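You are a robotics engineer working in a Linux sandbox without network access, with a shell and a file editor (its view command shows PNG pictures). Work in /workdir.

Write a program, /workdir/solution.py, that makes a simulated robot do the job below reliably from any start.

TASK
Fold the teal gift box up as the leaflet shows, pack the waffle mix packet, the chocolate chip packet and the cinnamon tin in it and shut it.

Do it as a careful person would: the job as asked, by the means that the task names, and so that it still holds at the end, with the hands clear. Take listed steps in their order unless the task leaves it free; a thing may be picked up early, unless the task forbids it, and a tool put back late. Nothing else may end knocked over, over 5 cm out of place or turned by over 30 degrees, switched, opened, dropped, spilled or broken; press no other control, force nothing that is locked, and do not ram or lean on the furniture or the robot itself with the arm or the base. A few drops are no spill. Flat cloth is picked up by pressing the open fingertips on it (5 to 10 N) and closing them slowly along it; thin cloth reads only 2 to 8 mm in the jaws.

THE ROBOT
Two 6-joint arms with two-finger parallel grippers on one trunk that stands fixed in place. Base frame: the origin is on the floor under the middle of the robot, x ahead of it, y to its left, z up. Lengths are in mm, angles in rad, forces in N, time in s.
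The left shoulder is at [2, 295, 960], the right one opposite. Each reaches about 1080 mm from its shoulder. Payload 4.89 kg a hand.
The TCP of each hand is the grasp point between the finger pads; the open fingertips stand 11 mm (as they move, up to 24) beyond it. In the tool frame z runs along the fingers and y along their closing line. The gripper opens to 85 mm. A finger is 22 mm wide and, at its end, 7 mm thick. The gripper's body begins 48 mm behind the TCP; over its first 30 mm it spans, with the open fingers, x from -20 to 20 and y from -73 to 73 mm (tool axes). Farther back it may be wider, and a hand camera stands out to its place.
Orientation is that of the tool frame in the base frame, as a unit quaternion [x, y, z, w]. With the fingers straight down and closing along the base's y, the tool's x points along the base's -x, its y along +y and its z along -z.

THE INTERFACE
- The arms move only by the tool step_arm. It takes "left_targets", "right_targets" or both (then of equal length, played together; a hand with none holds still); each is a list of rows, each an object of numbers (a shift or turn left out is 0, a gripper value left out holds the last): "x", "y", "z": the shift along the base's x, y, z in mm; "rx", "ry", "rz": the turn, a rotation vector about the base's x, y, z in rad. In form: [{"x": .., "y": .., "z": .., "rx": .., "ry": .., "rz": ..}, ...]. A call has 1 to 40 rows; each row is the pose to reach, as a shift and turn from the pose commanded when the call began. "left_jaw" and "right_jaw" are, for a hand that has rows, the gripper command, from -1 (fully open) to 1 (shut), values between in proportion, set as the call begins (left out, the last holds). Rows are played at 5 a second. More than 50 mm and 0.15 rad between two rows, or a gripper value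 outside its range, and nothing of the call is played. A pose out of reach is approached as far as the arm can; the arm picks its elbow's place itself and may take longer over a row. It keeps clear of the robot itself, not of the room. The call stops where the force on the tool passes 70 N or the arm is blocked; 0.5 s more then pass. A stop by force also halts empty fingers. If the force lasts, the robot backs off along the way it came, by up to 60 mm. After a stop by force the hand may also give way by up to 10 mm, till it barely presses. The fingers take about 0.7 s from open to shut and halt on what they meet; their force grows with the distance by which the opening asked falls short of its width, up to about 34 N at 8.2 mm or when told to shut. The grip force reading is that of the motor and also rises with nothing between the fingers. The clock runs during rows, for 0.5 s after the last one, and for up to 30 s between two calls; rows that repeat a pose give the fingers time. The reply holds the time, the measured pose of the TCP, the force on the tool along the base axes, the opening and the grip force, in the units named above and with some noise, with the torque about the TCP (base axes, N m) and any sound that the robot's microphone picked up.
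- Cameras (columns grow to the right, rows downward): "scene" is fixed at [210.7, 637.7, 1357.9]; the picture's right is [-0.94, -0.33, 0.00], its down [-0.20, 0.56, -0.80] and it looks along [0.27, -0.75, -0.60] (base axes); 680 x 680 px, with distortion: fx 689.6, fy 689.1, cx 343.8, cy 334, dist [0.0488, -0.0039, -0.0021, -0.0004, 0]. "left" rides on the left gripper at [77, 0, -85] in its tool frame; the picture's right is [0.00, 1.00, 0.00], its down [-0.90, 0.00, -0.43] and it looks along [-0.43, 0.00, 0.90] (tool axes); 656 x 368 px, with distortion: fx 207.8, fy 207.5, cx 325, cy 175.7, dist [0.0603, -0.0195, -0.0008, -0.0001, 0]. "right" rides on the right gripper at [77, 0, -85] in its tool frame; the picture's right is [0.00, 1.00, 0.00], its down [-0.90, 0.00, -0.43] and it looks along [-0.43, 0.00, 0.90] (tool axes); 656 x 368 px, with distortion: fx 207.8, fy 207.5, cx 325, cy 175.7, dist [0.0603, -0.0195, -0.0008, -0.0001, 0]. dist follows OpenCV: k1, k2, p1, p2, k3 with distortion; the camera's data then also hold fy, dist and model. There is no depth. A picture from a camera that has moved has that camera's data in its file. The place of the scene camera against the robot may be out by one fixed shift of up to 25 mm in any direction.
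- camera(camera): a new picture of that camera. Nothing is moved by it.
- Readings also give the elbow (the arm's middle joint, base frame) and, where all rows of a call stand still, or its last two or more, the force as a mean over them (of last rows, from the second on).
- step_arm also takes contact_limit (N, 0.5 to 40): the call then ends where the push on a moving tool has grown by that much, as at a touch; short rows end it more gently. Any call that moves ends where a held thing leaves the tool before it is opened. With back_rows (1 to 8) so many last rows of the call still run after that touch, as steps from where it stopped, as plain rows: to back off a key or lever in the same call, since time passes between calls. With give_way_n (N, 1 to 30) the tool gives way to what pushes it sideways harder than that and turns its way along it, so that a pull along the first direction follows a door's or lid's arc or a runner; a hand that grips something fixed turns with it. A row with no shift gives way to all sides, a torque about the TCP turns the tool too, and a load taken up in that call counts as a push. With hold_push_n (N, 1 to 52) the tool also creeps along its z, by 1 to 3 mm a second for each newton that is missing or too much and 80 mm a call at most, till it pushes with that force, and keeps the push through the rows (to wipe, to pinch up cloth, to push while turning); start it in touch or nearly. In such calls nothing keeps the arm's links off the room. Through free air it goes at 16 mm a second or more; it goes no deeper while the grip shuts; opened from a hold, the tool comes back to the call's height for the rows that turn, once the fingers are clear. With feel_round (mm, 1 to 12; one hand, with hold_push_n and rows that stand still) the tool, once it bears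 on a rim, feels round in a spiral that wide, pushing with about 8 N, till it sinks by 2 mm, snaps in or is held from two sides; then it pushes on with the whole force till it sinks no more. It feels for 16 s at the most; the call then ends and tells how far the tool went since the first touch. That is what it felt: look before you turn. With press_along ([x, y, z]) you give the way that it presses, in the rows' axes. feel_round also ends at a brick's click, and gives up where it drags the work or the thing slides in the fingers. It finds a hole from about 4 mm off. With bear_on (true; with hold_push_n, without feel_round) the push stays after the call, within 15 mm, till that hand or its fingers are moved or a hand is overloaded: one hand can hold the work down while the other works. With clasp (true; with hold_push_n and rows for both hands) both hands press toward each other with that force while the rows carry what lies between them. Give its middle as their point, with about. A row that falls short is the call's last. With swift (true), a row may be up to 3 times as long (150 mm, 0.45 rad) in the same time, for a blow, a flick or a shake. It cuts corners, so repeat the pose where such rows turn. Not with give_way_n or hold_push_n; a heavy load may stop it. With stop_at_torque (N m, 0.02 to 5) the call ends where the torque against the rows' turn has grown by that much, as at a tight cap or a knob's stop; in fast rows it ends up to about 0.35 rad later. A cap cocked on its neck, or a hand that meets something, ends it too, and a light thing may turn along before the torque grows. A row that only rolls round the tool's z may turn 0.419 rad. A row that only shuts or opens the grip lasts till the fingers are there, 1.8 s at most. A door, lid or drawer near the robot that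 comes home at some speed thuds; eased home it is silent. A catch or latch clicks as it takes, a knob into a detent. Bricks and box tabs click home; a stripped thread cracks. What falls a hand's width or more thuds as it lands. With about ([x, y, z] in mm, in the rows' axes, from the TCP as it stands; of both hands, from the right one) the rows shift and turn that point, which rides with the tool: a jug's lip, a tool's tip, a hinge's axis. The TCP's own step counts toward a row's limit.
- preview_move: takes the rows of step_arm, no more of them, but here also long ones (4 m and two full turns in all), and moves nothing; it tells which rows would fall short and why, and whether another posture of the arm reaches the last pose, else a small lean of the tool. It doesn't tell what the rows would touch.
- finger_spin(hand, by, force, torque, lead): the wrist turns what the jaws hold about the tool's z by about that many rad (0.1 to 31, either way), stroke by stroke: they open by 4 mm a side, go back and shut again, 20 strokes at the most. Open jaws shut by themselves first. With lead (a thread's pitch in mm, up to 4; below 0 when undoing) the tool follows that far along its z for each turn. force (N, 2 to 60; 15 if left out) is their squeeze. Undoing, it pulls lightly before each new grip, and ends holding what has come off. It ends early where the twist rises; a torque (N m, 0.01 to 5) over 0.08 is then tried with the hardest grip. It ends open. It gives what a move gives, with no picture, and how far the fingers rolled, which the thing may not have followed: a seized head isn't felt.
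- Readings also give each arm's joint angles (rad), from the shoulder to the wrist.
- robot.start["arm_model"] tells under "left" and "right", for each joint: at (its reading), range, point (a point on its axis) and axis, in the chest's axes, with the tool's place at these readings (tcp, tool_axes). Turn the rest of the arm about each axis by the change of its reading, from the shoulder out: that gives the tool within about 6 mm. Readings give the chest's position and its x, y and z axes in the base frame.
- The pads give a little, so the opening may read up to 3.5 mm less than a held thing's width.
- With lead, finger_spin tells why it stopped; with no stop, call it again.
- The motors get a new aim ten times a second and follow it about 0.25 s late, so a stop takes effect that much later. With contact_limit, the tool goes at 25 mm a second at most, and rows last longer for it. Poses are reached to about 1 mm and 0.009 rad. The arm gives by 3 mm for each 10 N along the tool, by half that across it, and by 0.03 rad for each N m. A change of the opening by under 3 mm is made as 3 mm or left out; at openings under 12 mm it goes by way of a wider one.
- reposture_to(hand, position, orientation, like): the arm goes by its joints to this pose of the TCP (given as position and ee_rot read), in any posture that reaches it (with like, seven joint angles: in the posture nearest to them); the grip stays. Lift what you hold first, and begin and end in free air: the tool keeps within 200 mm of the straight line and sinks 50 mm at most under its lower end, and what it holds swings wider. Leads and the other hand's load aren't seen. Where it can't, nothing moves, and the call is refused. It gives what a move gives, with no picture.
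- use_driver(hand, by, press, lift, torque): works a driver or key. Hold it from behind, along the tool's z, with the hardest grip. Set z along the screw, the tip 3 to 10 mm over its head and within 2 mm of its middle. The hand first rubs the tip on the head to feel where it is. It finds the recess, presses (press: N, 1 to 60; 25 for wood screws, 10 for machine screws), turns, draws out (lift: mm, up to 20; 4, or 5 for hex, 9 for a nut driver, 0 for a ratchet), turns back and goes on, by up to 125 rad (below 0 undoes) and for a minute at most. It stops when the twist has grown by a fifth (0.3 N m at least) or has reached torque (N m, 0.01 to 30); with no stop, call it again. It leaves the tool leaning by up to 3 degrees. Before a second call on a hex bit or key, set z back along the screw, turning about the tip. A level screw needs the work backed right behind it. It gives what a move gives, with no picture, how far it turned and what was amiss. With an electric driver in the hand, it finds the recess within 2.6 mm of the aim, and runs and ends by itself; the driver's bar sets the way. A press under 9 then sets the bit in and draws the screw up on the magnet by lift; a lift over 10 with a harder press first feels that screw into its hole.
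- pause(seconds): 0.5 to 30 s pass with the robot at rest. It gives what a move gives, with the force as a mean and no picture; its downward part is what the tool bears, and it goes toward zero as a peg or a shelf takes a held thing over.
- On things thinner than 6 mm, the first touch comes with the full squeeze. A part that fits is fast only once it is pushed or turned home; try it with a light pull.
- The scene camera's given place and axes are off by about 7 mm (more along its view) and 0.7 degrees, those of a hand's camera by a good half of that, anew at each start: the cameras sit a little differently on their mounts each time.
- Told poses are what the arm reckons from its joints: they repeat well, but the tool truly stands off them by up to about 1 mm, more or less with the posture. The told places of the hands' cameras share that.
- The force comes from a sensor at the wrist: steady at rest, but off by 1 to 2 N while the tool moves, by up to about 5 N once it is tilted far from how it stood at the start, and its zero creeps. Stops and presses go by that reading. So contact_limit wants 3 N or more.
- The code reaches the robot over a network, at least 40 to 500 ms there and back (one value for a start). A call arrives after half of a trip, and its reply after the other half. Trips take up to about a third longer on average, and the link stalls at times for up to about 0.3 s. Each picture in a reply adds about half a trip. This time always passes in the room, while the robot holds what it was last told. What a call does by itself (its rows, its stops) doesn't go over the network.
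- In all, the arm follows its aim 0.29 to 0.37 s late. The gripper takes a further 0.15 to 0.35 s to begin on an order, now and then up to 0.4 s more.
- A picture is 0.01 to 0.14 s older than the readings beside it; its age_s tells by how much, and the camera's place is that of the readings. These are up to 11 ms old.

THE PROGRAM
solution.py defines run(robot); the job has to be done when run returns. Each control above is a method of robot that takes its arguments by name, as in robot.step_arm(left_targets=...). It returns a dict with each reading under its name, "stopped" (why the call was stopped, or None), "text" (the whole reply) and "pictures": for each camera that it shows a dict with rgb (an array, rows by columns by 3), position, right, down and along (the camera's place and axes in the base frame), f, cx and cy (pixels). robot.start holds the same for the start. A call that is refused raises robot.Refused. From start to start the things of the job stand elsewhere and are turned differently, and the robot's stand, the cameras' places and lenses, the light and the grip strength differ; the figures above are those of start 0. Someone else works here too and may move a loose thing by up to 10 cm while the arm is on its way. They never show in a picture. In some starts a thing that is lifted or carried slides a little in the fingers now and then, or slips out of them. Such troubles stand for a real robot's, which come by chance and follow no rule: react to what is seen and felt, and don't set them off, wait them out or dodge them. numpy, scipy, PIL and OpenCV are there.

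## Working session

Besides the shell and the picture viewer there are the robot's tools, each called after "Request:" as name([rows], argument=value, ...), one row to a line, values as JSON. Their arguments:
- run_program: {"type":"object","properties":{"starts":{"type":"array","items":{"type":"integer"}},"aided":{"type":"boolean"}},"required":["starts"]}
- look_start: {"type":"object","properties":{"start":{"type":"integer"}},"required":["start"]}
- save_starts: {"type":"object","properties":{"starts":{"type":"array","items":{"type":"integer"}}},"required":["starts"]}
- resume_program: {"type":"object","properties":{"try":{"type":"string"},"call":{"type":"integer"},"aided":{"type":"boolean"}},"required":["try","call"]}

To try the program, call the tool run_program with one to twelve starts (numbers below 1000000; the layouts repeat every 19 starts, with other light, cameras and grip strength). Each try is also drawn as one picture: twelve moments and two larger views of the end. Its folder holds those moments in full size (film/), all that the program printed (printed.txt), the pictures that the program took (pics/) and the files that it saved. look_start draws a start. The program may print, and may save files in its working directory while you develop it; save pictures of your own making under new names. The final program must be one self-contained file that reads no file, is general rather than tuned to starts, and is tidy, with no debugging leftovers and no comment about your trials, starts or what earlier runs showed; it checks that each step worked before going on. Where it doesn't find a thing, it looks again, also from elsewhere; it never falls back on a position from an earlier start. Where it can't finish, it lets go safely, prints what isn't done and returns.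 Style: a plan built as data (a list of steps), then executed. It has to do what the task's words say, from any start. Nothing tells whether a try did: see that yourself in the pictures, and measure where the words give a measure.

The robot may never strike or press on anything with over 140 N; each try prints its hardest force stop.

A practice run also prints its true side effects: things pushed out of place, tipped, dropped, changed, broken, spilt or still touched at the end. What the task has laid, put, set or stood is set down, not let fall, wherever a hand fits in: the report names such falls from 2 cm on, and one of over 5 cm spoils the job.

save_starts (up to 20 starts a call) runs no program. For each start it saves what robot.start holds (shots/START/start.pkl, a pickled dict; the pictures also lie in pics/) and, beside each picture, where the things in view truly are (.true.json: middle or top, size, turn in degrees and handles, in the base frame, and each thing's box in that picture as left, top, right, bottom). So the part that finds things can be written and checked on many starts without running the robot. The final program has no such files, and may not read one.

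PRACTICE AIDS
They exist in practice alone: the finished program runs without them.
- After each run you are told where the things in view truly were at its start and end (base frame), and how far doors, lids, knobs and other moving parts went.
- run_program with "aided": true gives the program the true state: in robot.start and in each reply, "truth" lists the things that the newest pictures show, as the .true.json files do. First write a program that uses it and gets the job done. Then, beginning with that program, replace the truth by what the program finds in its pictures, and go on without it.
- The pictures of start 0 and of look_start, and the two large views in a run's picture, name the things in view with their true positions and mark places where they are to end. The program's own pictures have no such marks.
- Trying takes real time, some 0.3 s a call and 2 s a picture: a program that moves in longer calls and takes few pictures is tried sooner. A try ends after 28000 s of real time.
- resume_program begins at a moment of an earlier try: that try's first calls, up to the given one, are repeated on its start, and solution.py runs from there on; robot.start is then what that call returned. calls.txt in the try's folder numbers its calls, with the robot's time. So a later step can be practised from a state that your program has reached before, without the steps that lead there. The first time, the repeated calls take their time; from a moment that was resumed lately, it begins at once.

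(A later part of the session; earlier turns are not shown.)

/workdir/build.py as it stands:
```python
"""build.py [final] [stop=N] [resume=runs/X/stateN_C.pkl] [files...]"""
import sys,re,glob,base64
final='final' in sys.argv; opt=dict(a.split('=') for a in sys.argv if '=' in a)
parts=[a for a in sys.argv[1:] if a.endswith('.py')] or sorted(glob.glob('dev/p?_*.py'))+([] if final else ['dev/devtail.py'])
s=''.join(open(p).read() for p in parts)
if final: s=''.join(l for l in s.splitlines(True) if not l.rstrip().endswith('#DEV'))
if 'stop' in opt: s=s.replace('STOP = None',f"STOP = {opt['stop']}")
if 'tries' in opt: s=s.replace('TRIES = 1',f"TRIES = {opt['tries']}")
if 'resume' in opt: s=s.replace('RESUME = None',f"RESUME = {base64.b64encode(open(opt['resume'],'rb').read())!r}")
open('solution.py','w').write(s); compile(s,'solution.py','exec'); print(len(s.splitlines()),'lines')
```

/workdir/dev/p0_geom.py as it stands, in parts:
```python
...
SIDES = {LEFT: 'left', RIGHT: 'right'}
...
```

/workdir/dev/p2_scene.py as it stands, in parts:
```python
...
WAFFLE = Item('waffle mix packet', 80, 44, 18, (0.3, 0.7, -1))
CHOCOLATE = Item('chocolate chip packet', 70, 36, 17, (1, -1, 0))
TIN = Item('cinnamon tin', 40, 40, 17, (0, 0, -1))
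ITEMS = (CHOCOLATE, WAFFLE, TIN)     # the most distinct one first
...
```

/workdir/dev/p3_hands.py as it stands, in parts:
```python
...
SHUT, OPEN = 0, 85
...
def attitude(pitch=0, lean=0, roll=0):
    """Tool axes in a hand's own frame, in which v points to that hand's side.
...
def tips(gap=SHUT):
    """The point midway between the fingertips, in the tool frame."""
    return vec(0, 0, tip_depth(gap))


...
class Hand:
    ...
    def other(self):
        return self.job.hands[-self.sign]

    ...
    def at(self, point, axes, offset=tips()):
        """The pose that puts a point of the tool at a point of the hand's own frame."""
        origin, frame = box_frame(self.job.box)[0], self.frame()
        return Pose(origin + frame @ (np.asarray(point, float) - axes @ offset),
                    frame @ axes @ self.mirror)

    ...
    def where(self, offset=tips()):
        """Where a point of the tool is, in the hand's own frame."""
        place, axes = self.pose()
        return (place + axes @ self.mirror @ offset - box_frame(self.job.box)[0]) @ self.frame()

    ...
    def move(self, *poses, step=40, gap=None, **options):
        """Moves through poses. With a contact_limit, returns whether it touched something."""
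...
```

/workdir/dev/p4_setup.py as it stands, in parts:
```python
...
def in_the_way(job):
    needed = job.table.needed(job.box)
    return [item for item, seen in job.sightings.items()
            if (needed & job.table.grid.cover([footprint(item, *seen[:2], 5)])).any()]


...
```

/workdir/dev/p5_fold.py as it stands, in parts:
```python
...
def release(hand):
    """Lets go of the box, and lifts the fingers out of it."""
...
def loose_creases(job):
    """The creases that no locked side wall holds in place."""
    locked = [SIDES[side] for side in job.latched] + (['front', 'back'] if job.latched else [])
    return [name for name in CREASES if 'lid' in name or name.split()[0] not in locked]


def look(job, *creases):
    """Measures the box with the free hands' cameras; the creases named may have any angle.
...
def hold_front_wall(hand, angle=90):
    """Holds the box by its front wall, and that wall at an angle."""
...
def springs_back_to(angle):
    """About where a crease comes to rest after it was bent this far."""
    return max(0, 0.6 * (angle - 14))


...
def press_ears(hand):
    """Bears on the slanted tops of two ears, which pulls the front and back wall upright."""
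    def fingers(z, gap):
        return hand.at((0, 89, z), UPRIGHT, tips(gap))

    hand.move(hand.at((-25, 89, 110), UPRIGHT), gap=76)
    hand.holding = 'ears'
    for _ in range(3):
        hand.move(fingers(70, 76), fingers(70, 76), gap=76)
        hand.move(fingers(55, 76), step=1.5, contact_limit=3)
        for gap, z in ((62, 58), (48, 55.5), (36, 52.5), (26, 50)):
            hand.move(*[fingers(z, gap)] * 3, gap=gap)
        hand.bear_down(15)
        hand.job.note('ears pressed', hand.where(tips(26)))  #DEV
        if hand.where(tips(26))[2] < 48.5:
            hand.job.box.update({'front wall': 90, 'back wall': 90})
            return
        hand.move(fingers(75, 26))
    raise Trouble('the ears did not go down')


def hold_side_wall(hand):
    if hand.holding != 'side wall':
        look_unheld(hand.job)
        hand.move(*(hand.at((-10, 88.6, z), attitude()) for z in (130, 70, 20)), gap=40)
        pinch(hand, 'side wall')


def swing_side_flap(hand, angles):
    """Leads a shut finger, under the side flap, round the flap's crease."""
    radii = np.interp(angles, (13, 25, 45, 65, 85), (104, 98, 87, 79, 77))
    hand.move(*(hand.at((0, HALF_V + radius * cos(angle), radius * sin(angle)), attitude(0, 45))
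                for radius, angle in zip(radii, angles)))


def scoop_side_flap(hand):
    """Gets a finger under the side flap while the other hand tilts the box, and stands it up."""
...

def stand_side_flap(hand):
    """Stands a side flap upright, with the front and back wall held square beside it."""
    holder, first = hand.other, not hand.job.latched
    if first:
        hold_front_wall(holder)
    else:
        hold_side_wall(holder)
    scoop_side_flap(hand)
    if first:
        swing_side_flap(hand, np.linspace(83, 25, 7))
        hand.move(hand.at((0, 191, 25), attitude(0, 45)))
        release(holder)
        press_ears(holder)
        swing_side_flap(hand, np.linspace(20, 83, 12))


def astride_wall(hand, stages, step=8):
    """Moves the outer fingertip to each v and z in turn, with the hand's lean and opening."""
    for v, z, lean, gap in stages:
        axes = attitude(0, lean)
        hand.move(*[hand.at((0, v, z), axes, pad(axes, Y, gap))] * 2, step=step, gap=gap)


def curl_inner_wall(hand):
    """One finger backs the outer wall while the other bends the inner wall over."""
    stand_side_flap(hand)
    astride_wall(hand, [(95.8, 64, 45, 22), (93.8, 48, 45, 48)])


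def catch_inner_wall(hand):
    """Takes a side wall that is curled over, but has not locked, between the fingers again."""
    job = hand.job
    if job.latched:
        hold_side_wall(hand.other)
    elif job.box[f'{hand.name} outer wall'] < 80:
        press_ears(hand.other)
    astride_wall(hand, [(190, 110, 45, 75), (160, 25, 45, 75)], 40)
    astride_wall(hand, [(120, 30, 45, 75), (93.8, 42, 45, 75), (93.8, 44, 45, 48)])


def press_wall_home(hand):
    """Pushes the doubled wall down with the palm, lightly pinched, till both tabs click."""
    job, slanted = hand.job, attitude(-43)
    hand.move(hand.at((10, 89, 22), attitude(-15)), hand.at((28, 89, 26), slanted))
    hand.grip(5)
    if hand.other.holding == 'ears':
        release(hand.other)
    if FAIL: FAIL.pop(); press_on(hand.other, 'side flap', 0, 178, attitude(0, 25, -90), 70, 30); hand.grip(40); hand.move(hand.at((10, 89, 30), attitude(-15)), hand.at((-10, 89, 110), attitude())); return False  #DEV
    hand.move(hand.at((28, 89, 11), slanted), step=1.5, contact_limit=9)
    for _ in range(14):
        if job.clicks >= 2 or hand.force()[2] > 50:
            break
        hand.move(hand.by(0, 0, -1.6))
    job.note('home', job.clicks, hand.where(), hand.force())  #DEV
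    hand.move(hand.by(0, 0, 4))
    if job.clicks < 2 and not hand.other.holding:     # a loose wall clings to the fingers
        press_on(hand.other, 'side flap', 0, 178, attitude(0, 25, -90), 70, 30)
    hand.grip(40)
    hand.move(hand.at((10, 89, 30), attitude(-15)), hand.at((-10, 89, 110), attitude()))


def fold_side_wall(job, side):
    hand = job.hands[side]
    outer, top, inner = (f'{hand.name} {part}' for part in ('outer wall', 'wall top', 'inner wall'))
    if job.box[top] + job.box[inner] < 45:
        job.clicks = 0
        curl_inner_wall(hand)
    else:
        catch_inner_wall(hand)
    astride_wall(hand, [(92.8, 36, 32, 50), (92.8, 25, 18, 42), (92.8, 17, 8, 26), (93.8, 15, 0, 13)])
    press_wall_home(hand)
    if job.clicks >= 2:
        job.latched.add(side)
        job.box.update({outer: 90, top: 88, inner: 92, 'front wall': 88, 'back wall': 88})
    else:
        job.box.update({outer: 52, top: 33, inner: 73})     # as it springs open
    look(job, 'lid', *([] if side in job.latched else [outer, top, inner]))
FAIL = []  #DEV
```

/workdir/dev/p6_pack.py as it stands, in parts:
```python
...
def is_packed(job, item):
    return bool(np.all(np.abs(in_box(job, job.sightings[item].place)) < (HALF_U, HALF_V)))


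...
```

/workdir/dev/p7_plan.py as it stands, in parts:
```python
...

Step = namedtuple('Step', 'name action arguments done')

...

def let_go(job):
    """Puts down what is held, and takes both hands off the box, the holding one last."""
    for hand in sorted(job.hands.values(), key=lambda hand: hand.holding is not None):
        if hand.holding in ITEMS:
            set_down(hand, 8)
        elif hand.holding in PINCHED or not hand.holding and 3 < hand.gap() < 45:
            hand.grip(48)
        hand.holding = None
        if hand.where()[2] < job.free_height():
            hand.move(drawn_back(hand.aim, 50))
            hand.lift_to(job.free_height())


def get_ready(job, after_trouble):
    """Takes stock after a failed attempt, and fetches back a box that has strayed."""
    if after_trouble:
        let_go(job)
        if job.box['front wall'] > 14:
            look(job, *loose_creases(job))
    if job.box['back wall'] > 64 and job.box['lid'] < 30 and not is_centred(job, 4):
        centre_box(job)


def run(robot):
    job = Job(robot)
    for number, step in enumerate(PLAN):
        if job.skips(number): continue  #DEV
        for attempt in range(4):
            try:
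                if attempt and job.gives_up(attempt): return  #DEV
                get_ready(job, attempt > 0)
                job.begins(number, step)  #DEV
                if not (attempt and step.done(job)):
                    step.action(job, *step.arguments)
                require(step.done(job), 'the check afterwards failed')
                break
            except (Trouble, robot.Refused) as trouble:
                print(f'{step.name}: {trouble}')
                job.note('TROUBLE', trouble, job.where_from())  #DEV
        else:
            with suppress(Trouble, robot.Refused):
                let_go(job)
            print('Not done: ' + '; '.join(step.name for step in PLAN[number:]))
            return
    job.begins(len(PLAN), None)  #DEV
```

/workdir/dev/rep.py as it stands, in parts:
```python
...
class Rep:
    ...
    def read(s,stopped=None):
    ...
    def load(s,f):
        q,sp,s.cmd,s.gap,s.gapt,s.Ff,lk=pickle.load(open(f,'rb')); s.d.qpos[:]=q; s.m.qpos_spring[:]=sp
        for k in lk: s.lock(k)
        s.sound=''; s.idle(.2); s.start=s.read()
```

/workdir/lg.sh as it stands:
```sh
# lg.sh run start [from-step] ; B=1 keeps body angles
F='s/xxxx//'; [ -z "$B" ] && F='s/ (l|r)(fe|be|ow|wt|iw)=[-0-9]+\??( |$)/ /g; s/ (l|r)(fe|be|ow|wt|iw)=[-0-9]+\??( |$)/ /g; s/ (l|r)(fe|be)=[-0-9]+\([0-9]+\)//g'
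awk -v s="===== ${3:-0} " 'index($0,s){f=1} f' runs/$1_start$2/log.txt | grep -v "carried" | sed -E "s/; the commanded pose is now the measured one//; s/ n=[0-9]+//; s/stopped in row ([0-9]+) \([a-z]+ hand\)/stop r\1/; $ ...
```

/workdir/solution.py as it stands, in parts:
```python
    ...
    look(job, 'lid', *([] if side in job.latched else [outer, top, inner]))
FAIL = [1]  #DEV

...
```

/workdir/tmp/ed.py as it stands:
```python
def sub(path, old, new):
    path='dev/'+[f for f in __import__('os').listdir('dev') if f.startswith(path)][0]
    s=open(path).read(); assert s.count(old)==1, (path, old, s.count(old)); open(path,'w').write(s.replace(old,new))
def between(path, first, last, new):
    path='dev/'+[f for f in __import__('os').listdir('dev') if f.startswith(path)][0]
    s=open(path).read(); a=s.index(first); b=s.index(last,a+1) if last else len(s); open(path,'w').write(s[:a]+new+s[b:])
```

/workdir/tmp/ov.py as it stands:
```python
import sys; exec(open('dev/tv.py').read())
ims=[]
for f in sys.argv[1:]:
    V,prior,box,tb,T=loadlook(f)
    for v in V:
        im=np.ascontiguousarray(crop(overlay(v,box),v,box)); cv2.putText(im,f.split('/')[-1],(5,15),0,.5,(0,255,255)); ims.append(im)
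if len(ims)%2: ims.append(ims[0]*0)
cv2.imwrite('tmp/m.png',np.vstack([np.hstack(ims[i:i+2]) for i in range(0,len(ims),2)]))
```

```bash
cd /workdir; grep -H "ears pressed" runs/05[3-8]*/log.txt | awk '$NF+0>50 || $(NF)=="]"' | head -20; B=1 W=230 sh lg.sh 056 82 9 | head -60; ls runs/059_start70/pics | head -20; head -3 runs/059_start70/calls.txt
```

```text
runs/053_start63/log.txt:[216] ears pressed [-0.7 88.2 53.8]
runs/056_start74/log.txt:[254] ears pressed [ 0.2 88.7 46. ]
runs/056_start82/log.txt:[359] ears pressed [-0.7 88.6 55.1]
runs/056_start82/log.txt:[367] ears pressed [ 0.6 88.6 53.8]
runs/056_start82/log.txt:[376] ears pressed [ 0.3 88.7 52.2]
runs/056_start82/log.txt:[428] ears pressed [-0.6 88.9 54.9]
runs/056_start82/log.txt:[436] ears pressed [-0.2 87.8 55.9]
runs/056_start82/log.txt:[444] ears pressed [ 0.2 88.2 52.2]
[268] ===== 9 fold the right front ear in t 532 real 1160
[275] LOOK right [469.7 -61.3 1. ] err [ 0.7 -1.3 -0. ] 0.97 fw=84 bw=58 lid=21 tf=-7? lfe=84 lbe=86 rfe=87 rbe=87 rwt=-5? riw=5?
[276] ===== 10 fold and lock the right wall t 547 real 1212
[294] ears pressed [ 1.1 88.3 44.7]
[300] # right stop r3: the held thing left the tool [ 0.7 79.2 18.8] F [ 1.1 -0.8 0.8]
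[313] # right heard: click, click [26.7 88.7 14. ] F [ 1.2 -3.2 26.8]
[313] home 2 [26.7 88.7 14. ] [ 1.2 -3.2 26.8]
[321] LOOK left right [470.9 -62.1 0.8] err [-0.1 -0.1 -0.2] 0.61 fw=87? bw=89? lid=15(-1) tf=-7 lfe=84 lbe=86 rfe=87(90) rbe=87 row=87(90) rwt=89 riw=90
[325] LOOK left right [470.7 -62.3 0.7] err [-0.3 -0.3 -0.3] 0.67 fw=87? bw=85? lid=8(-1) tf=-7 lfe=84 lbe=86 rfe=87(90) rbe=87 row=87 rwt=87 riw=92
[331] LOOK left right [470.6 -62.3 0.6] err [-0.4 -0.3 -0.4] 0.62 fw=87? bw=77? lid=24(-1) tf=-7 lfe=84 lbe=86 rfe=85(90) rbe=87 row=88 rwt=86 riw=93
[331] TROUBLE the box does not look as it should fold_side_wall:1681 > look:1336
[335] LOOK left right [470.8 -62.3 0.7] err [-0.2 -0.3 -0.3] 0.95 fw=87? bw=85? tf=-6 lfe=83 lbe=85 rfe=84(90) rbe=87 row=87 rwt=92(87) riw=89(92)
[336] ===== 10 fold and lock the right wall t 664 real 1504
[338] LOOK left right [471.1 -62.3 0.7] err [ 0.1 -0.3 -0.3] 0.96 fw=87? bw=86? tf=-6 lfe=83 lbe=85 rfe=83(90) rbe=87 row=87 rwt=91(87) riw=88(92)
[341] pinched front wall 2.1 15.1 [ 0.4 0.9 -1.1]
[358] # left [-0.9 88.6 55. ] F [-4.5 2.5 11.3]
[359] ears pressed [-0.7 88.6 55.1]
[367] ears pressed [ 0.6 88.6 53.8]
[368] # left stop r1: the held thing left the tool [-1.3 89.8 71.9] F [ 0.2 1. -1.5]
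[376] ears pressed [ 0.3 88.7 52.2]
[377] # left stop r1: the held thing left the tool [-0.7 89.9 72.7] F [ 0.3 1.3 -0.8]
[378] TROUBLE the ears did not go down fold_side_wall:1674 > press_ears:1603
[386] LOOK left right [486.1 -53.6 3.6] err [-32.9 -2.6 -0.4] 0.32 fw=100(91) bw=73? lid=5(0) tf=-1(-7) lfe=5(84) lbe=-12(85) llw=-8(-0) rfe=5? rbe=99(90) row=64(90) rwt=90(87) riw=87(92) rlw=-12(-0)
[390] LOOK left right [518.9 -51.1 4.2] err [-0.1 -0.1 0.2] 0.94 fw=91 bw=88? tf=-7 lfe=84 lbe=86 rfe=98? rbe=88 row=87 rwt=90(87) riw=96(92)
[394] LOOK left right [518.8 -51.3 4.3] err [-0.2 -0.3 0.3] 0.94 fw=91? bw=88? tf=-6 lfe=84 lbe=86 rfe=98? rbe=88 row=88 rwt=90(87) riw=96(92)
[397] pinched front wall 2.1 15.2 [ 0.1 -0. 1.4]
[401] LOOK left [470. -62.1 -0.1] err [ 0. -0.1 -0.1] tilt 1 0.92 fw=90 bw=89 tf=-7 lfe=84 lbe=86 rfe=98? rbe=88 row=88 rwt=90(87) riw=96(92)
[402] ===== 10 fold and lock the right wall t 814 real 1764
[407] LOOK left right [470.8 -62.6 0.3] err [ 0.8 -0.6 0.3] 0.96 fw=91? bw=89? tf=-6 lfe=84 lbe=86 rfe=98? rbe=88 row=88 rwt=90(87) riw=96(92)
[410] pinched front wall 2.1 15.0 [ 0.7 1.5 -0.3]
[428] ears pressed [-0.6 88.9 54.9]
[435] # left [-0.2 87.8 55.7] F [-3.7 0.8 14.8]
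[436] ears pressed [-0.2 87.8 55.9]
[444] ears pressed [ 0.2 88.2 52.2]
[445] # left stop r1: the held thing left the tool [-0.8 89.7 73.1] F [ 0.2 0.5 -0.8]
[446] TROUBLE the ears did not go down fold_side_wall:1674 > press_ears:1603
237_scene.json
237_scene.png
238_scene.json
238_scene.png
282_left.json
282_left.png
284_right.json
284_right.png
286_left.json
286_left.png
288_right.json
288_right.png
289_scene.json
289_scene.png
292_left.json
292_left.png
293_right.json
293_right.png
333_right.json
333_right.png
1 0.1 s camera
2 3.7 s step_arm
3 7.3 s step_arm
```

```bash
cd /workdir; B=1 W=230 sh lg.sh 053 63 8 | head -24; echo; B=1 W=230 sh lg.sh 055 63 8 | head -14; python3 - <<'E'
import json,glob
for d,n in(('runs/059_start70',None),):
    for f in sorted(glob.glob(d+'/pics/23*'))[:6]: print(f)
import pickle
for f in sorted(glob.glob('runs/059_start70/state10*'))+['runs/056_start70/state10_202.pkl']:
    b=pickle.load(open(f,'rb'))[2]['box']; print(f,b['x'],b['y'])
E
python3 - <<'E'
import cv2,glob
a=cv2.imread('/workdir/runs/059_start70/pics/238_scene.png')
fs=sorted(glob.glob('/workdir/runs/056_start70/pics/2[34]*scene.png')); print(fs)
b=cv2.imread(fs[-1] if len(fs)==1 else [f for f in fs if '237' in f or '238' in f or '236' in f][0])
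cv2.imwrite('/workdir/tmp/m.png',cv2.hconcat([a,b]))
E
```

```text
[175] ===== 8 fold the right back ear in t 350 real 758
[180] LOOK left right [474.7 -58.5 -0.6] err [-0.3 0.5 -0.6] 0.97 fw=76? bw=66? lfe=88 lbe=85 rfe=-6
[183] pinched front wall 1.9 23.8 [-0.4 0.4 0.2]
[190] LOOK right [474.5 -59.1 -0.7] err [-0.5 0.9 0.3] 0.93 fw=84 bw=65 lfe=88 lbe=85 rfe=-6 rbe=86
[191] ===== 9 fold the right front ear in t 378 real 826
[198] LOOK right [473.9 -59.7 -0.7] err [-1.1 1.3 0.3] 0.94 fw=84 bw=65 lfe=88 lbe=85 rfe=86 rbe=86
[199] ===== 10 fold and lock the right wall t 394 real 872
[216] ears pressed [-0.7 88.2 53.8]
[222] # right [ 0.3 77.3 27.3] F [-4.3 -6.6 19.2]
[241] home 0 [28.5 89.4 17. ] [ 2.7 2.1 28.9]
[249] LOOK left right [470.3 -62.1 -1.5] err [73.3 -1.1 -0.5] tilt 72 0.04 fw=92(77) bw=89? lfe=88(84) lbe=85 rfe=86 rbe=86(84) row=49(52) rwt=105(33) riw=90(73)
[253] LOOK left right [418.3 22.3 -0.6] err [21.3 83.3 0.4] tilt 72 0.19 fw=96(77) bw=83? lfe=88(84) lbe=85 rfe=86 rbe=86(84) row=-4(52) rwt=-8(33) riw=56(73)
[259] LOOK left right [482.9 -66.5 -9.9] err [85.9 -5.5 -8.9] tilt 72 0.04 fw=93(77) bw=86? lfe=88(84) lbe=85 rfe=86 rbe=86(84) row=55 rwt=93(33) riw=87(73)
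[259] TROUBLE the box does not look as it should fold_side_wall:1656 > look:1319
[263] LOOK left right [475.4 -63.2 -1. ] err [78.4 -2.2 -0. ] tilt 72 0.25 fw=39(77) bw=85? lid=71? tf=8? lfe=-8(84) lbe=-14(83) low=120(1) llw=115(1) rfe=86 rbe=-10(84) row=50(52) rwt=5(33) riw=90(73) rlw=30?
[267] LOOK left right [469.3 -63.4 -2.8] err [72.3 -2.4 -1.8] tilt 72 0.16 fw=35(77) bw=46? lid=92? tf=135? lfe=-1(84) lbe=28(83) low=128(1) llw=35(1) rfe=86 rbe=-7(84) row=60(52) rwt=30 riw=90(73) rlw=34?
[273] LOOK left right [478.5 -74.2 -16.8] err [ 81.5 -13.2 -15.8] tilt 72 0.14 fw=29(77) bw=22? lid=93? tf=129? lfe=91(84) lbe=28(83) low=124(1) llw=135? rfe=95(85) rbe=51(84) row=128(52) rwt=112(33) riw=-8(73) rlw=48?
[273] TROUBLE the box does not look as it should get_ready:1934 > look:1319
[277] LOOK left right [474.4 -63.4 -1. ] err [77.4 -2.4 -0. ] tilt 72 0.25 fw=10(77) bw=84? lid=71? tf=8? lfe=-0(84) lbe=-13(83) low=130(1) llw=115(1) rfe=86 rbe=-9(84) row=54 rwt=-0(33) riw=90(73) rlw=25?
[281] LOOK left right [469.9 -62.8 -1.5] err [72.9 -1.8 -0.5] tilt 72 0.20 fw=35(77) bw=39? lid=69? tf=135? lfe=1(84) lbe=10(83) low=111(1) lwt=72(1) liw=113(1) llw=-9? rfe=86 rbe=14(84) row=120(52) rwt=109(33) riw=90(73) rlw=-11(
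[287] LOOK left right [473.8 -63.6 -1.3] err [76.8 -2.6 -0.3] tilt 72 0.26 fw=25(77) bw=85? lid=75? tf=7? lfe=-7(84) lbe=-17(83) low=101(1) lwt=95(1) llw=109? rfe=130(85) rbe=0(84) row=57(52) rwt=0(33) riw=90(73) rlw=30?
[287] TROUBLE the box does not look as it should get_ready:1934 > look:1319

runs/059_start70/pics/237_scene.json
runs/059_start70/pics/237_scene.png
runs/059_start70/pics/238_scene.json
runs/059_start70/pics/238_scene.png
runs/059_start70/state10_203.pkl 461.69320108586345 -0.184663614179455
runs/059_start70/state10_251.pkl 483.4567164509041 -0.42394962192370483
runs/059_start70/state10_300.pkl 484.6302823769343 2.6768312184862384
runs/056_start70/state10_202.pkl 461.69320108586345 -0.184663614179455
['/workdir/runs/056_start70/pics/232_scene.png']
```

View /workdir/tmp/m.png

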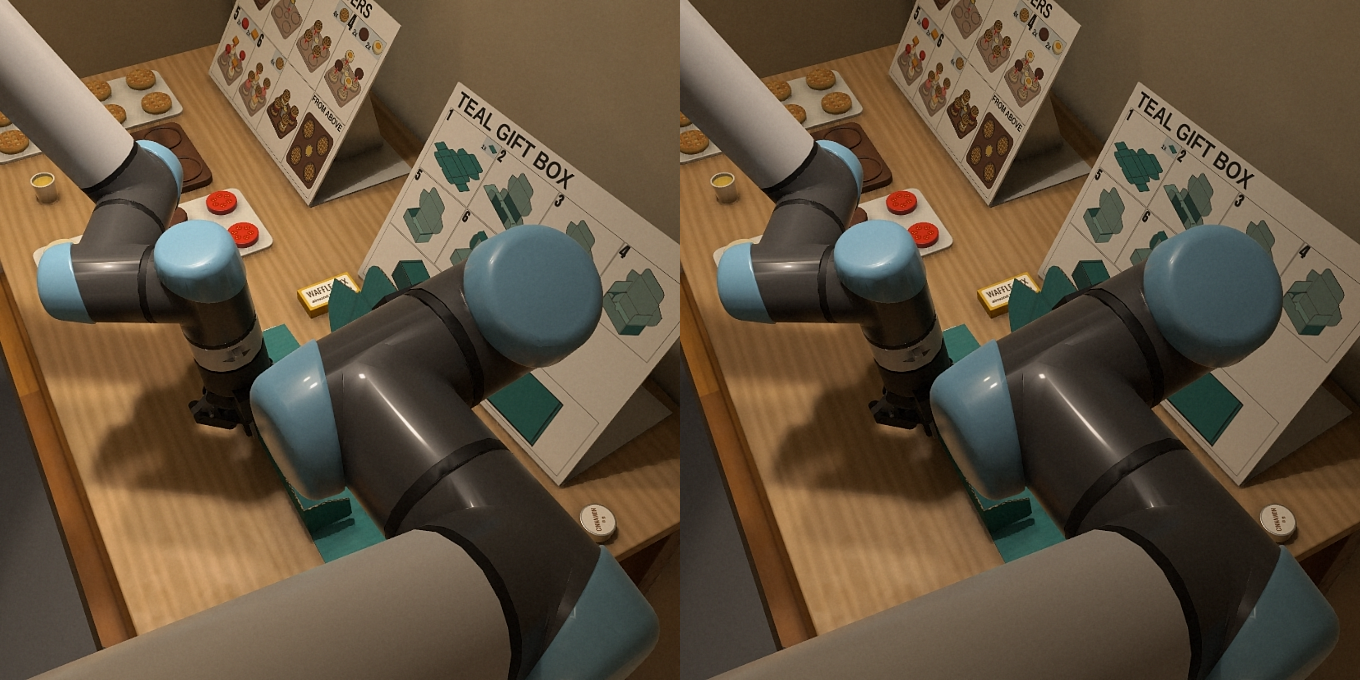

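```bash
cd /workdir
python3 tmp/ov.py runs/059_start70/look250.pkl
```

```text
(no output)
```

View /workdir/tmp/m.png

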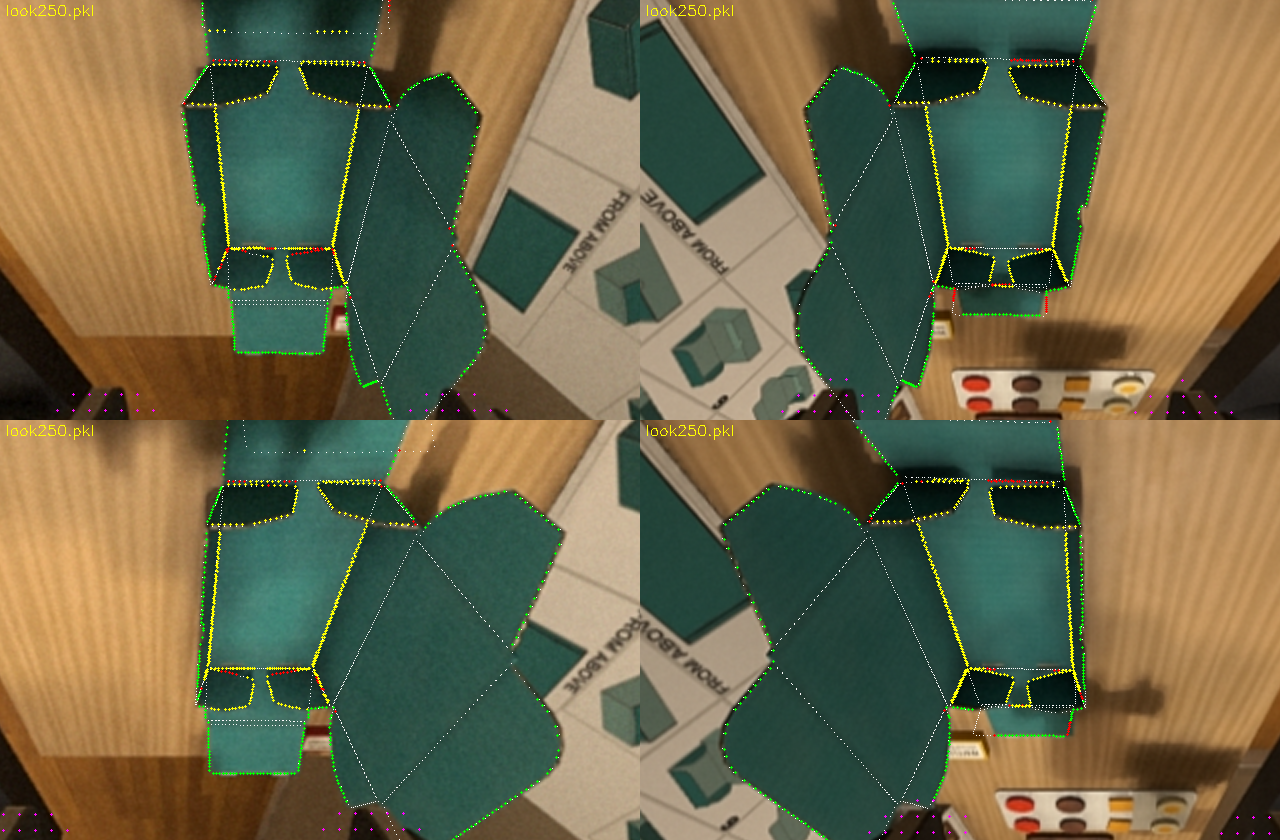

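```bash
cd /workdir; cat tmp/ed.py; python3 - <<'E'
exec(open('tmp/ed.py').read())
between('p5','def loose_creases(job):','def look(job, *creases):','def look(job, *creases):')
E
sed -n 28,62p dev/p5_fold.py
```

```text
def sub(path, old, new):
    path='dev/'+[f for f in __import__('os').listdir('dev') if f.startswith(path)][0]
    s=open(path).read(); assert s.count(old)==1, (path, old, s.count(old)); open(path,'w').write(s.replace(old,new))
def between(path, first, last, new):
    path='dev/'+[f for f in __import__('os').listdir('dev') if f.startswith(path)][0]
    s=open(path).read(); a=s.index(first); b=s.index(last,a+1) if last else len(s); open(path,'w').write(s[:a]+new+s[b:])
        hand.move(lookout(hand), lookout(hand), gap=OPEN)


def withdraw_both(job):
    for hand in sorted(job.hands.values(), key=lambda hand: hand.where()[1]):
        withdraw(hand)


def look(job, *creases):def look(job, *creases):
    """Measures the box with the free hands' cameras; the creases named may have any angle.

    If the box isn't as expected, it looks again from elsewhere and searches more widely.
    """
    hands = [hand for hand in job.hands.values() if not hand.holding]
    views = []
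    for shift in (0, -60, 60):
        for hand in hands:
            withdraw(hand)
            if shift:
                hand.move(*[lookout(hand, shift)] * 2)
            views.append(hand.view())
        likeness, box = Likeness(views, job.box), job.box
        if shift:
            creases = loose_creases(job)
            for span in (120, 30, 8):
                offsets = np.linspace(-span, span, 13)
                box = likeness.search(box, dict(x=box['x'] + offsets, y=box['y'] + offsets,
                                                heading=box['heading'] + offsets / 4), 2)
        options = {name: range(-40, 91, 5) if name == 'lid' else range(-10, 136, 5)
                   for name in creases}
        leeway = dict(x=5, y=5, heading=3, **dict.fromkeys(CREASES, 2))
        leeway.update(dict.fromkeys(('front wall', 'back wall', 'lid', *creases), 8))
        fit = fit_box(views, likeness.search(box, options, 2), leeway)
        job.fitted(' '.join(hand.name for hand in hands), fit, views)  #DEV
        if fit.share > 0.7:
```

```bash
cd /workdir; python3 - <<'E'
exec(open('tmp/ed.py').read())
sub('p5','def look(job, *creases):def look(job, *creases):','def look(job, *creases):')
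sub('p5',"""            creases = loose_creases(job)
""","""            creases += ('lid',) if job.latched else ('lid', 'back wall', 'front wall')
""")
between('p5','def stand_side_flap(hand):','def astride_wall','''def square_walls(hand):
    """Has the other hand take the front and back wall upright, and keep them so."""
    hold_front_wall(hand)
    press_ears(hand.other)
    release(hand)


def stand_side_flap(hand):
    """Stands a side flap upright, with the front and back wall held square beside it."""
    job, outer, axes = hand.job, f'{hand.name} outer wall', attitude(0, 45)
    beside = [hand.at((0, v, z), axes) for v, z in ((235, 130), (215, 22), (191, 25))]
    if hand.other.sign in job.latched:
        hold_side_wall(hand.other)
    if job.box[outer] < 25:
        if not hand.other.holding:
            hold_front_wall(hand.other)
        scoop_side_flap(hand)
        job.box[outer] = 40
        if hand.other.sign in job.latched:
            return
        swing_side_flap(hand, np.linspace(83, 25, 7))
        hand.move(*reversed(beside))
    if hand.other.sign not in job.latched:
        square_walls(hand)
    hand.move(*beside, gap=SHUT)
    swing_side_flap(hand, np.linspace(20, 83, 12))


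''')
E
python3 - <<'E'
exec(open('/workdir/tmp/ed.py').read())
import os; os.chdir('/workdir')
between('p5','def square_walls(hand):','def astride_wall','''def steady_walls(hand):
    """Has the other hand keep the front and back wall upright, so that a side wall fits."""
    if hand.other.sign in hand.job.latched:
        hold_side_wall(hand.other)
    else:
        hold_front_wall(hand)     # or the fingers on the ears would drag the box along
        press_ears(hand.other)
        release(hand)


def stand_side_flap(hand):
    """Stands a side flap upright, beside the upright front and back wall."""
    job, outer = hand.job, f'{hand.name} outer wall'
    way_under = [hand.at((0, v, z), attitude(0, 45)) for v, z in ((235, 130), (215, 22), (191, 25))]
    if job.box[outer] < 25 and job.latched:
        steady_walls(hand)
        return scoop_side_flap(hand)
    if job.box[outer] < 25:
        hold_front_wall(hand.other)
        scoop_side_flap(hand)
        swing_side_flap(hand, np.linspace(83, 25, 7))
        hand.move(*reversed(way_under))
        job.box[outer] = springs_back_to(83)
    steady_walls(hand)
    hand.move(*way_under, gap=SHUT)
    swing_side_flap(hand, np.linspace(20, 83, 12))


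''')
between('p5','def catch_inner_wall','def press_wall_home','''def catch_inner_wall(hand):
    """Takes a side wall that is curled over, but has not locked, between the fingers again."""
    if hand.job.box[f'{hand.name} outer wall'] < 80:
        steady_walls(hand)
    astride_wall(hand, [(190, 110, 45, 75), (160, 25, 45, 75)], 40)
    astride_wall(hand, [(120, 30, 45, 75), (93.8, 42, 45, 75), (93.8, 44, 45, 48)])


''')
between('p5','def fold_side_wall','FAIL = []','''def fold_side_wall(job, side):
    hand = job.hands[side]
    outer, top, inner = (f'{hand.name} {part}' for part in ('outer wall', 'wall top', 'inner wall'))
    job.latched.discard(side)
    if job.box[inner] < 45:
        job.clicks = 0
        curl_inner_wall(hand)
    else:
        catch_inner_wall(hand)
    job.box.update({outer: 52, top: 36, inner: 72})     # so it springs open unless it locks
    astride_wall(hand, [(92.8, 36, 32, 50), (92.8, 25, 18, 42), (92.8, 17, 8, 26), (93.8, 15, 0, 13)])
    press_wall_home(hand)
    if job.clicks >= 2:
        job.latched.add(side)
        job.box.update({outer: 90, top: 88, inner: 92, 'front wall': 88, 'back wall': 88})
    look(job, 'lid', outer)
''')
between('p7',"Step = namedtuple","def let_go",'''# A step's creases are those that it may leave at any angle if it breaks off.
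Step = namedtuple('Step', 'name action arguments done creases', defaults=[()])


def fold_step(name, action, arguments, crease, least, *others):
    """A step that is done when a crease stays at more than the least angle."""
    return Step(name, action, arguments, lambda job: job.box[crease] > least, (crease, *others))


def wall_step(side):
    outer = f'{SIDES[side]} outer wall'
    return Step(f'fold and lock the {SIDES[side]} wall', fold_side_wall, (side,),
                lambda job: side in job.latched and job.box[outer] > 82, (outer, 'lid'))


def pack_step(item):
    return Step(f'pack the {item.name}', pack, (item,), lambda job: is_packed(job, item))


PLAN = [
    Step('find the box and the items', survey, (), lambda job: len(job.sightings) == len(ITEMS)),
    Step('clear the work space', clear_space, (), lambda job: not in_the_way(job)),
    Step('lay the flat box ready', slide_blank, (), blank_ready),
    fold_step('raise the front wall', raise_front_wall, (), 'front wall', 68),
    fold_step('raise the back wall', raise_back_wall, (), 'back wall', 64, 'lid', 'tuck flap'),
    Step('bring the box between the hands', centre_box, (), is_centred),
    *(fold_step(f'fold the {SIDES[side]} {end} ear in', fold_ear, (side, end),
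                f'{SIDES[side]} {end} ear', 70)
      for side in (LEFT, RIGHT) for end in ('back', 'front')),
    *map(wall_step, (RIGHT, LEFT)),
    *map(pack_step, (WAFFLE, CHOCOLATE, TIN)),
    *(fold_step(f'fold the {SIDES[side]} wing', fold_wing, (side,),
                f'{SIDES[side]} lid wing', 72, 'lid') for side in (LEFT, RIGHT)),
    fold_step('fold the tuck flap', fold_tuck, (LEFT,), 'tuck flap', 40, 'lid'),
    Step('shut the lid', shut_lid, (LEFT,), is_shut, ('lid', 'tuck flap')),
    Step('take the hands away', step_back, (), is_shut, ('lid',)),
]


''')
sub('p7','''def get_ready(job, after_trouble):''','''def get_ready(job, step, after_trouble):''')
sub('p7','''        if job.box['front wall'] > 14:
            look(job, *loose_creases(job))''','''        if step.creases or job.box['front wall'] > 14:
            look(job, *step.creases)''')
sub('p7','get_ready(job, attempt > 0)','get_ready(job, step, attempt > 0)')
E
cd /workdir; sed -i 's/^FAIL = \[\]  #DEV/FAIL = [1]  #DEV/' dev/p5_fold.py; python3 build.py tries=4 stop=12 resume=runs/056_start70/state10_202.pkl; sed -i 's/^FAIL = \[1\]  #DEV/FAIL = []  #DEV/' dev/p5_fold.py
```

```text
2123 lines
```

Request:
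resume_program(try="056_start70", call=202, aided=true)

```text
start 70: the program ran to its end; ended at 616 s after 125 calls; force stops 0; side effects: gift right side is still touched; gift right inner is still touched; picture: runs/060_start70/film.png
truly, at the start (base frame, mm): teal gift box middle [347.0, 6.0, 741.0], turned -72.0 degrees; waffle mix packet middle [534.0, 228.0, 749.0], turned -123.0 degrees; teal gift box inside top [351.0, 8.0, 742.0], turned -72.0 degrees; chocolate chip packet middle [525.0, -136.0, 748.0], turned 41.0 degrees; cinnamon tin middle [696.0, -230.0, 748.0], turned 64.0 degrees; gift box leaflet middle [764.0, 47.0, 873.0], turned -84.0 degrees; tomato slice middle [530.0, 391.0, 752.0], turned -87.0 degrees; teal gift box tuck flap middle [585.0, 82.0, 741.0], turned to -0.0 degrees (shut 90.0, open 0.0); teal gift box left lid wing middle [478.0, 157.0, 741.0], turned to 0.0 degrees (shut 90.0, open 0.0); sausage patty middle [447.0, 391.0, 753.0], turned -87.0 degrees; tomato slice middle [530.0, 474.0, 752.0], turned -98.0 degrees; teal gift box lid middle [508.0, 57.0, 741.0], turned to -0.0 degrees (shut 90.0, open 0.0); teal gift box right inner wall middle [402.0, -167.0, 741.0], turned to 0.0 degrees (shut 90.0, open 0.0); teal gift box left back ear middle [392.0, 139.0, 741.0], turned to 0.0 degrees (shut 90.0, open 0.0); sausage patty middle [447.0, 474.0, 753.0], turned -98.0 degrees; teal gift box right wall top middle [392.0, -138.0, 741.0], turned to 0.0 degrees (shut 90.0, open 0.0)
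truly, at the end (base frame, mm): teal gift box middle [470.0, 3.0, 741.0], turned -92.0 degrees; waffle mix packet middle [590.0, 223.0, 749.0], turned 0.0 degrees; teal gift box inside top [474.0, 3.0, 742.0], turned -92.0 degrees; chocolate chip packet middle [587.0, -212.0, 748.0], turned 0.0 degrees; cinnamon tin middle [696.0, -230.0, 748.0], turned 64.0 degrees; teal gift box right inner wall middle [467.0, -83.0, 771.0], turned to 94.3 degrees (shut 90.0, open 0.0); teal gift box right outer wall middle [467.0, -87.0, 771.0], turned to 89.6 degrees (shut 90.0, open 0.0); teal gift box right wall top middle [467.0, -85.0, 800.0], turned to 86.2 degrees (shut 90.0, open 0.0); teal gift box right front ear middle [435.0, -84.0, 769.0], turned to 89.5 degrees (shut 90.0, open 0.0); teal gift box right back ear middle [499.0, -86.0, 769.0], turned to 89.5 degrees (shut 90.0, open 0.0); teal gift box front wall middle [413.0, 5.0, 770.0], turned to 88.8 degrees (shut 90.0, open 0.0); teal gift box right lid wing middle [527.0, -102.0, 856.0], turned to 0.0 degrees (shut 90.0, open 0.0); teal gift box back wall middle [526.0, 2.0, 770.0], turned to 89.0 degrees (shut 90.0, open 0.0); teal gift box lid middle [530.0, 2.0, 854.0], turned to -2.5 degrees (shut 90.0, open 0.0); teal gift box tuck flap middle [535.0, 2.0, 935.0], turned to -0.2 degrees (shut 90.0, open 0.0); teal gift box left inner wall middle [472.0, 90.0, 771.0], turned to 91.9 degrees (shut 90.0, open 0.0)
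truly, parts that move: teal gift box tuck flap turns from 90 (shut) to 0 (open) degrees: -0 at the start, -0.2 to -0 on the way, -0.2 at the end; teal gift box left lid wing turns from 90 (shut) to 0 (open) degrees: 0 at the start, -1 to 1.1 on the way, -0.9 at the end; teal gift box lid turns from 90 (shut) to 0 (open) degrees: -0 at the start, -11.3 to 0.7 on the way, -2.5 at the end; teal gift box right inner wall turns from 90 (shut) to 0 (open) degrees: 0 at the start, 0 to 119.5 on the way, 94.3 at the end; teal gift box left back ear turns from 90 (shut) to 0 (open) degrees: 0 at the start, 0 to 90.1 on the way, 89.5 at the end; teal gift box right wall top turns from 90 (shut) to 0 (open) degrees: 0 at the start, 0 to 87.9 on the way, 86.2 at the end; teal gift box left front ear turns from 90 (shut) to 0 (open) degrees: 84.4 at the start, 83 to 90.1 on the way, 89.5 at the end; teal gift box front wall turns from 90 (shut) to 0 (open) degrees: 83.9 at the start, 75.9 to 91.9 on the way, 88.8 at the end
fold and lock the right wall: the check afterwards failed
```

```bash
cd /workdir; B=1 W=260 sh lg.sh 060 70 10
```

```text
[203] ===== 10 fold and lock the right wall t 401 real 1
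[217] LOOK left right [462.6 -0.4 -0.2] err [ 0.6 0.6 -0.2] 0.97 fw=76? bw=76? lfe=86 lbe=85 rfe=87 rbe=86 row=40
[220] pinched front wall 2.0 20.0 [-0.5 -0.2 0.9]
[229] ears pressed [ 0.1 88.4 48.3]
[238] # right stop r3: the held thing left the tool [-0.3 79.1 19.8] F [-0.1 -1.1 1.4]
[250] LOOK right [463.7 -0.9 -0.1] err [-0.3 0.1 -0.1] 0.97 fw=76 bw=85 lid=-5 lfe=86 lbe=85 rfe=87? rbe=86? row=51? rwt=36? riw=72?
[250] TROUBLE the check afterwards failed require:22
[251] # left stop r2: the held thing left the tool [ -0.7 195.9 32. ] F [-1.1 -1.8 0.2]
[256] LOOK left right [464.2 2.1 -0. ] err [ 0.2 1.1 -0. ] 0.97 fw=76? bw=84? lid=-5 lfe=86 lbe=85 rfe=87 rbe=86 row=50 rwt=36(39) riw=72(68)
[257] ===== 10 fold and lock the right wall t 497 real 181
[259] LOOK left right [464.2 2.1 -0. ] err [ 0.2 1.1 -0. ] 0.97 fw=76? bw=84? lid=-5 lfe=86 lbe=85 rfe=87 rbe=86 row=50 rwt=37 riw=72(68)
[262] pinched front wall 2.0 20.0 [-0.4 -0.2 0.8]
[271] ears pressed [ 0.2 88.8 48. ]
[293] # right heard: click, click [27.6 89.6 14.4] F [ 3.1 -0.7 22.3]
[293] home 2 [27.6 89.6 14.4] [ 3.1 -0.7 22.3]
[301] LOOK left right [465.1 2.4 -0.1] err [ 0.1 1.4 -0.1] 0.96 fw=87? bw=90? lid=-4 lfe=86(83) lbe=85 rfe=87(90) rbe=86(90) row=88 rwt=88 riw=92
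[302] ===== 11 fold and lock the left wall t 570 real 312
[304] LOOK left right [465.1 2.5 -0.1] err [ 0.1 1.5 -0.1] 0.97 fw=87? bw=90? lid=-5 lfe=85 lbe=85 rfe=87(90) rbe=86(90) row=88 rwt=87 riw=92
[306] pinched side wall 6.5 25.9 [-0.1 -0.6 0.1]
[318] # left stop r7: the held thing left the tool [25.9 86.6 26.3] F [-2.9 -3.1 -1.6]
[321] # left heard: click, click [27.1 88.8 25.4] F [-2.2 -2. -1.4]
[321] home 2 [27.1 88.8 25.4] [-2.2 -2. -1.4]
[326] LOOK left [470.3 3.4 -1.9] err [0.3 0.4 0.1] 0.98 fw=89 bw=90 lid=-5 lfe=85(90) lbe=85? low=89? lwt=88 liw=92 rfe=87(90) rbe=86(90) row=87 rwt=88 riw=92(94)
[327] ===== 12 pack the waffle mix packet t 615 real 402
```

```bash
cd /workdir; python3 - <<'E'
exec(open('tmp/ed.py').read())
sub('p5',"if hand.where(tips(26))[2] < 48.5:","if hand.where(tips(26))[2] < 51:")
E
python3 build.py tries=4
```

```text
2123 lines
```

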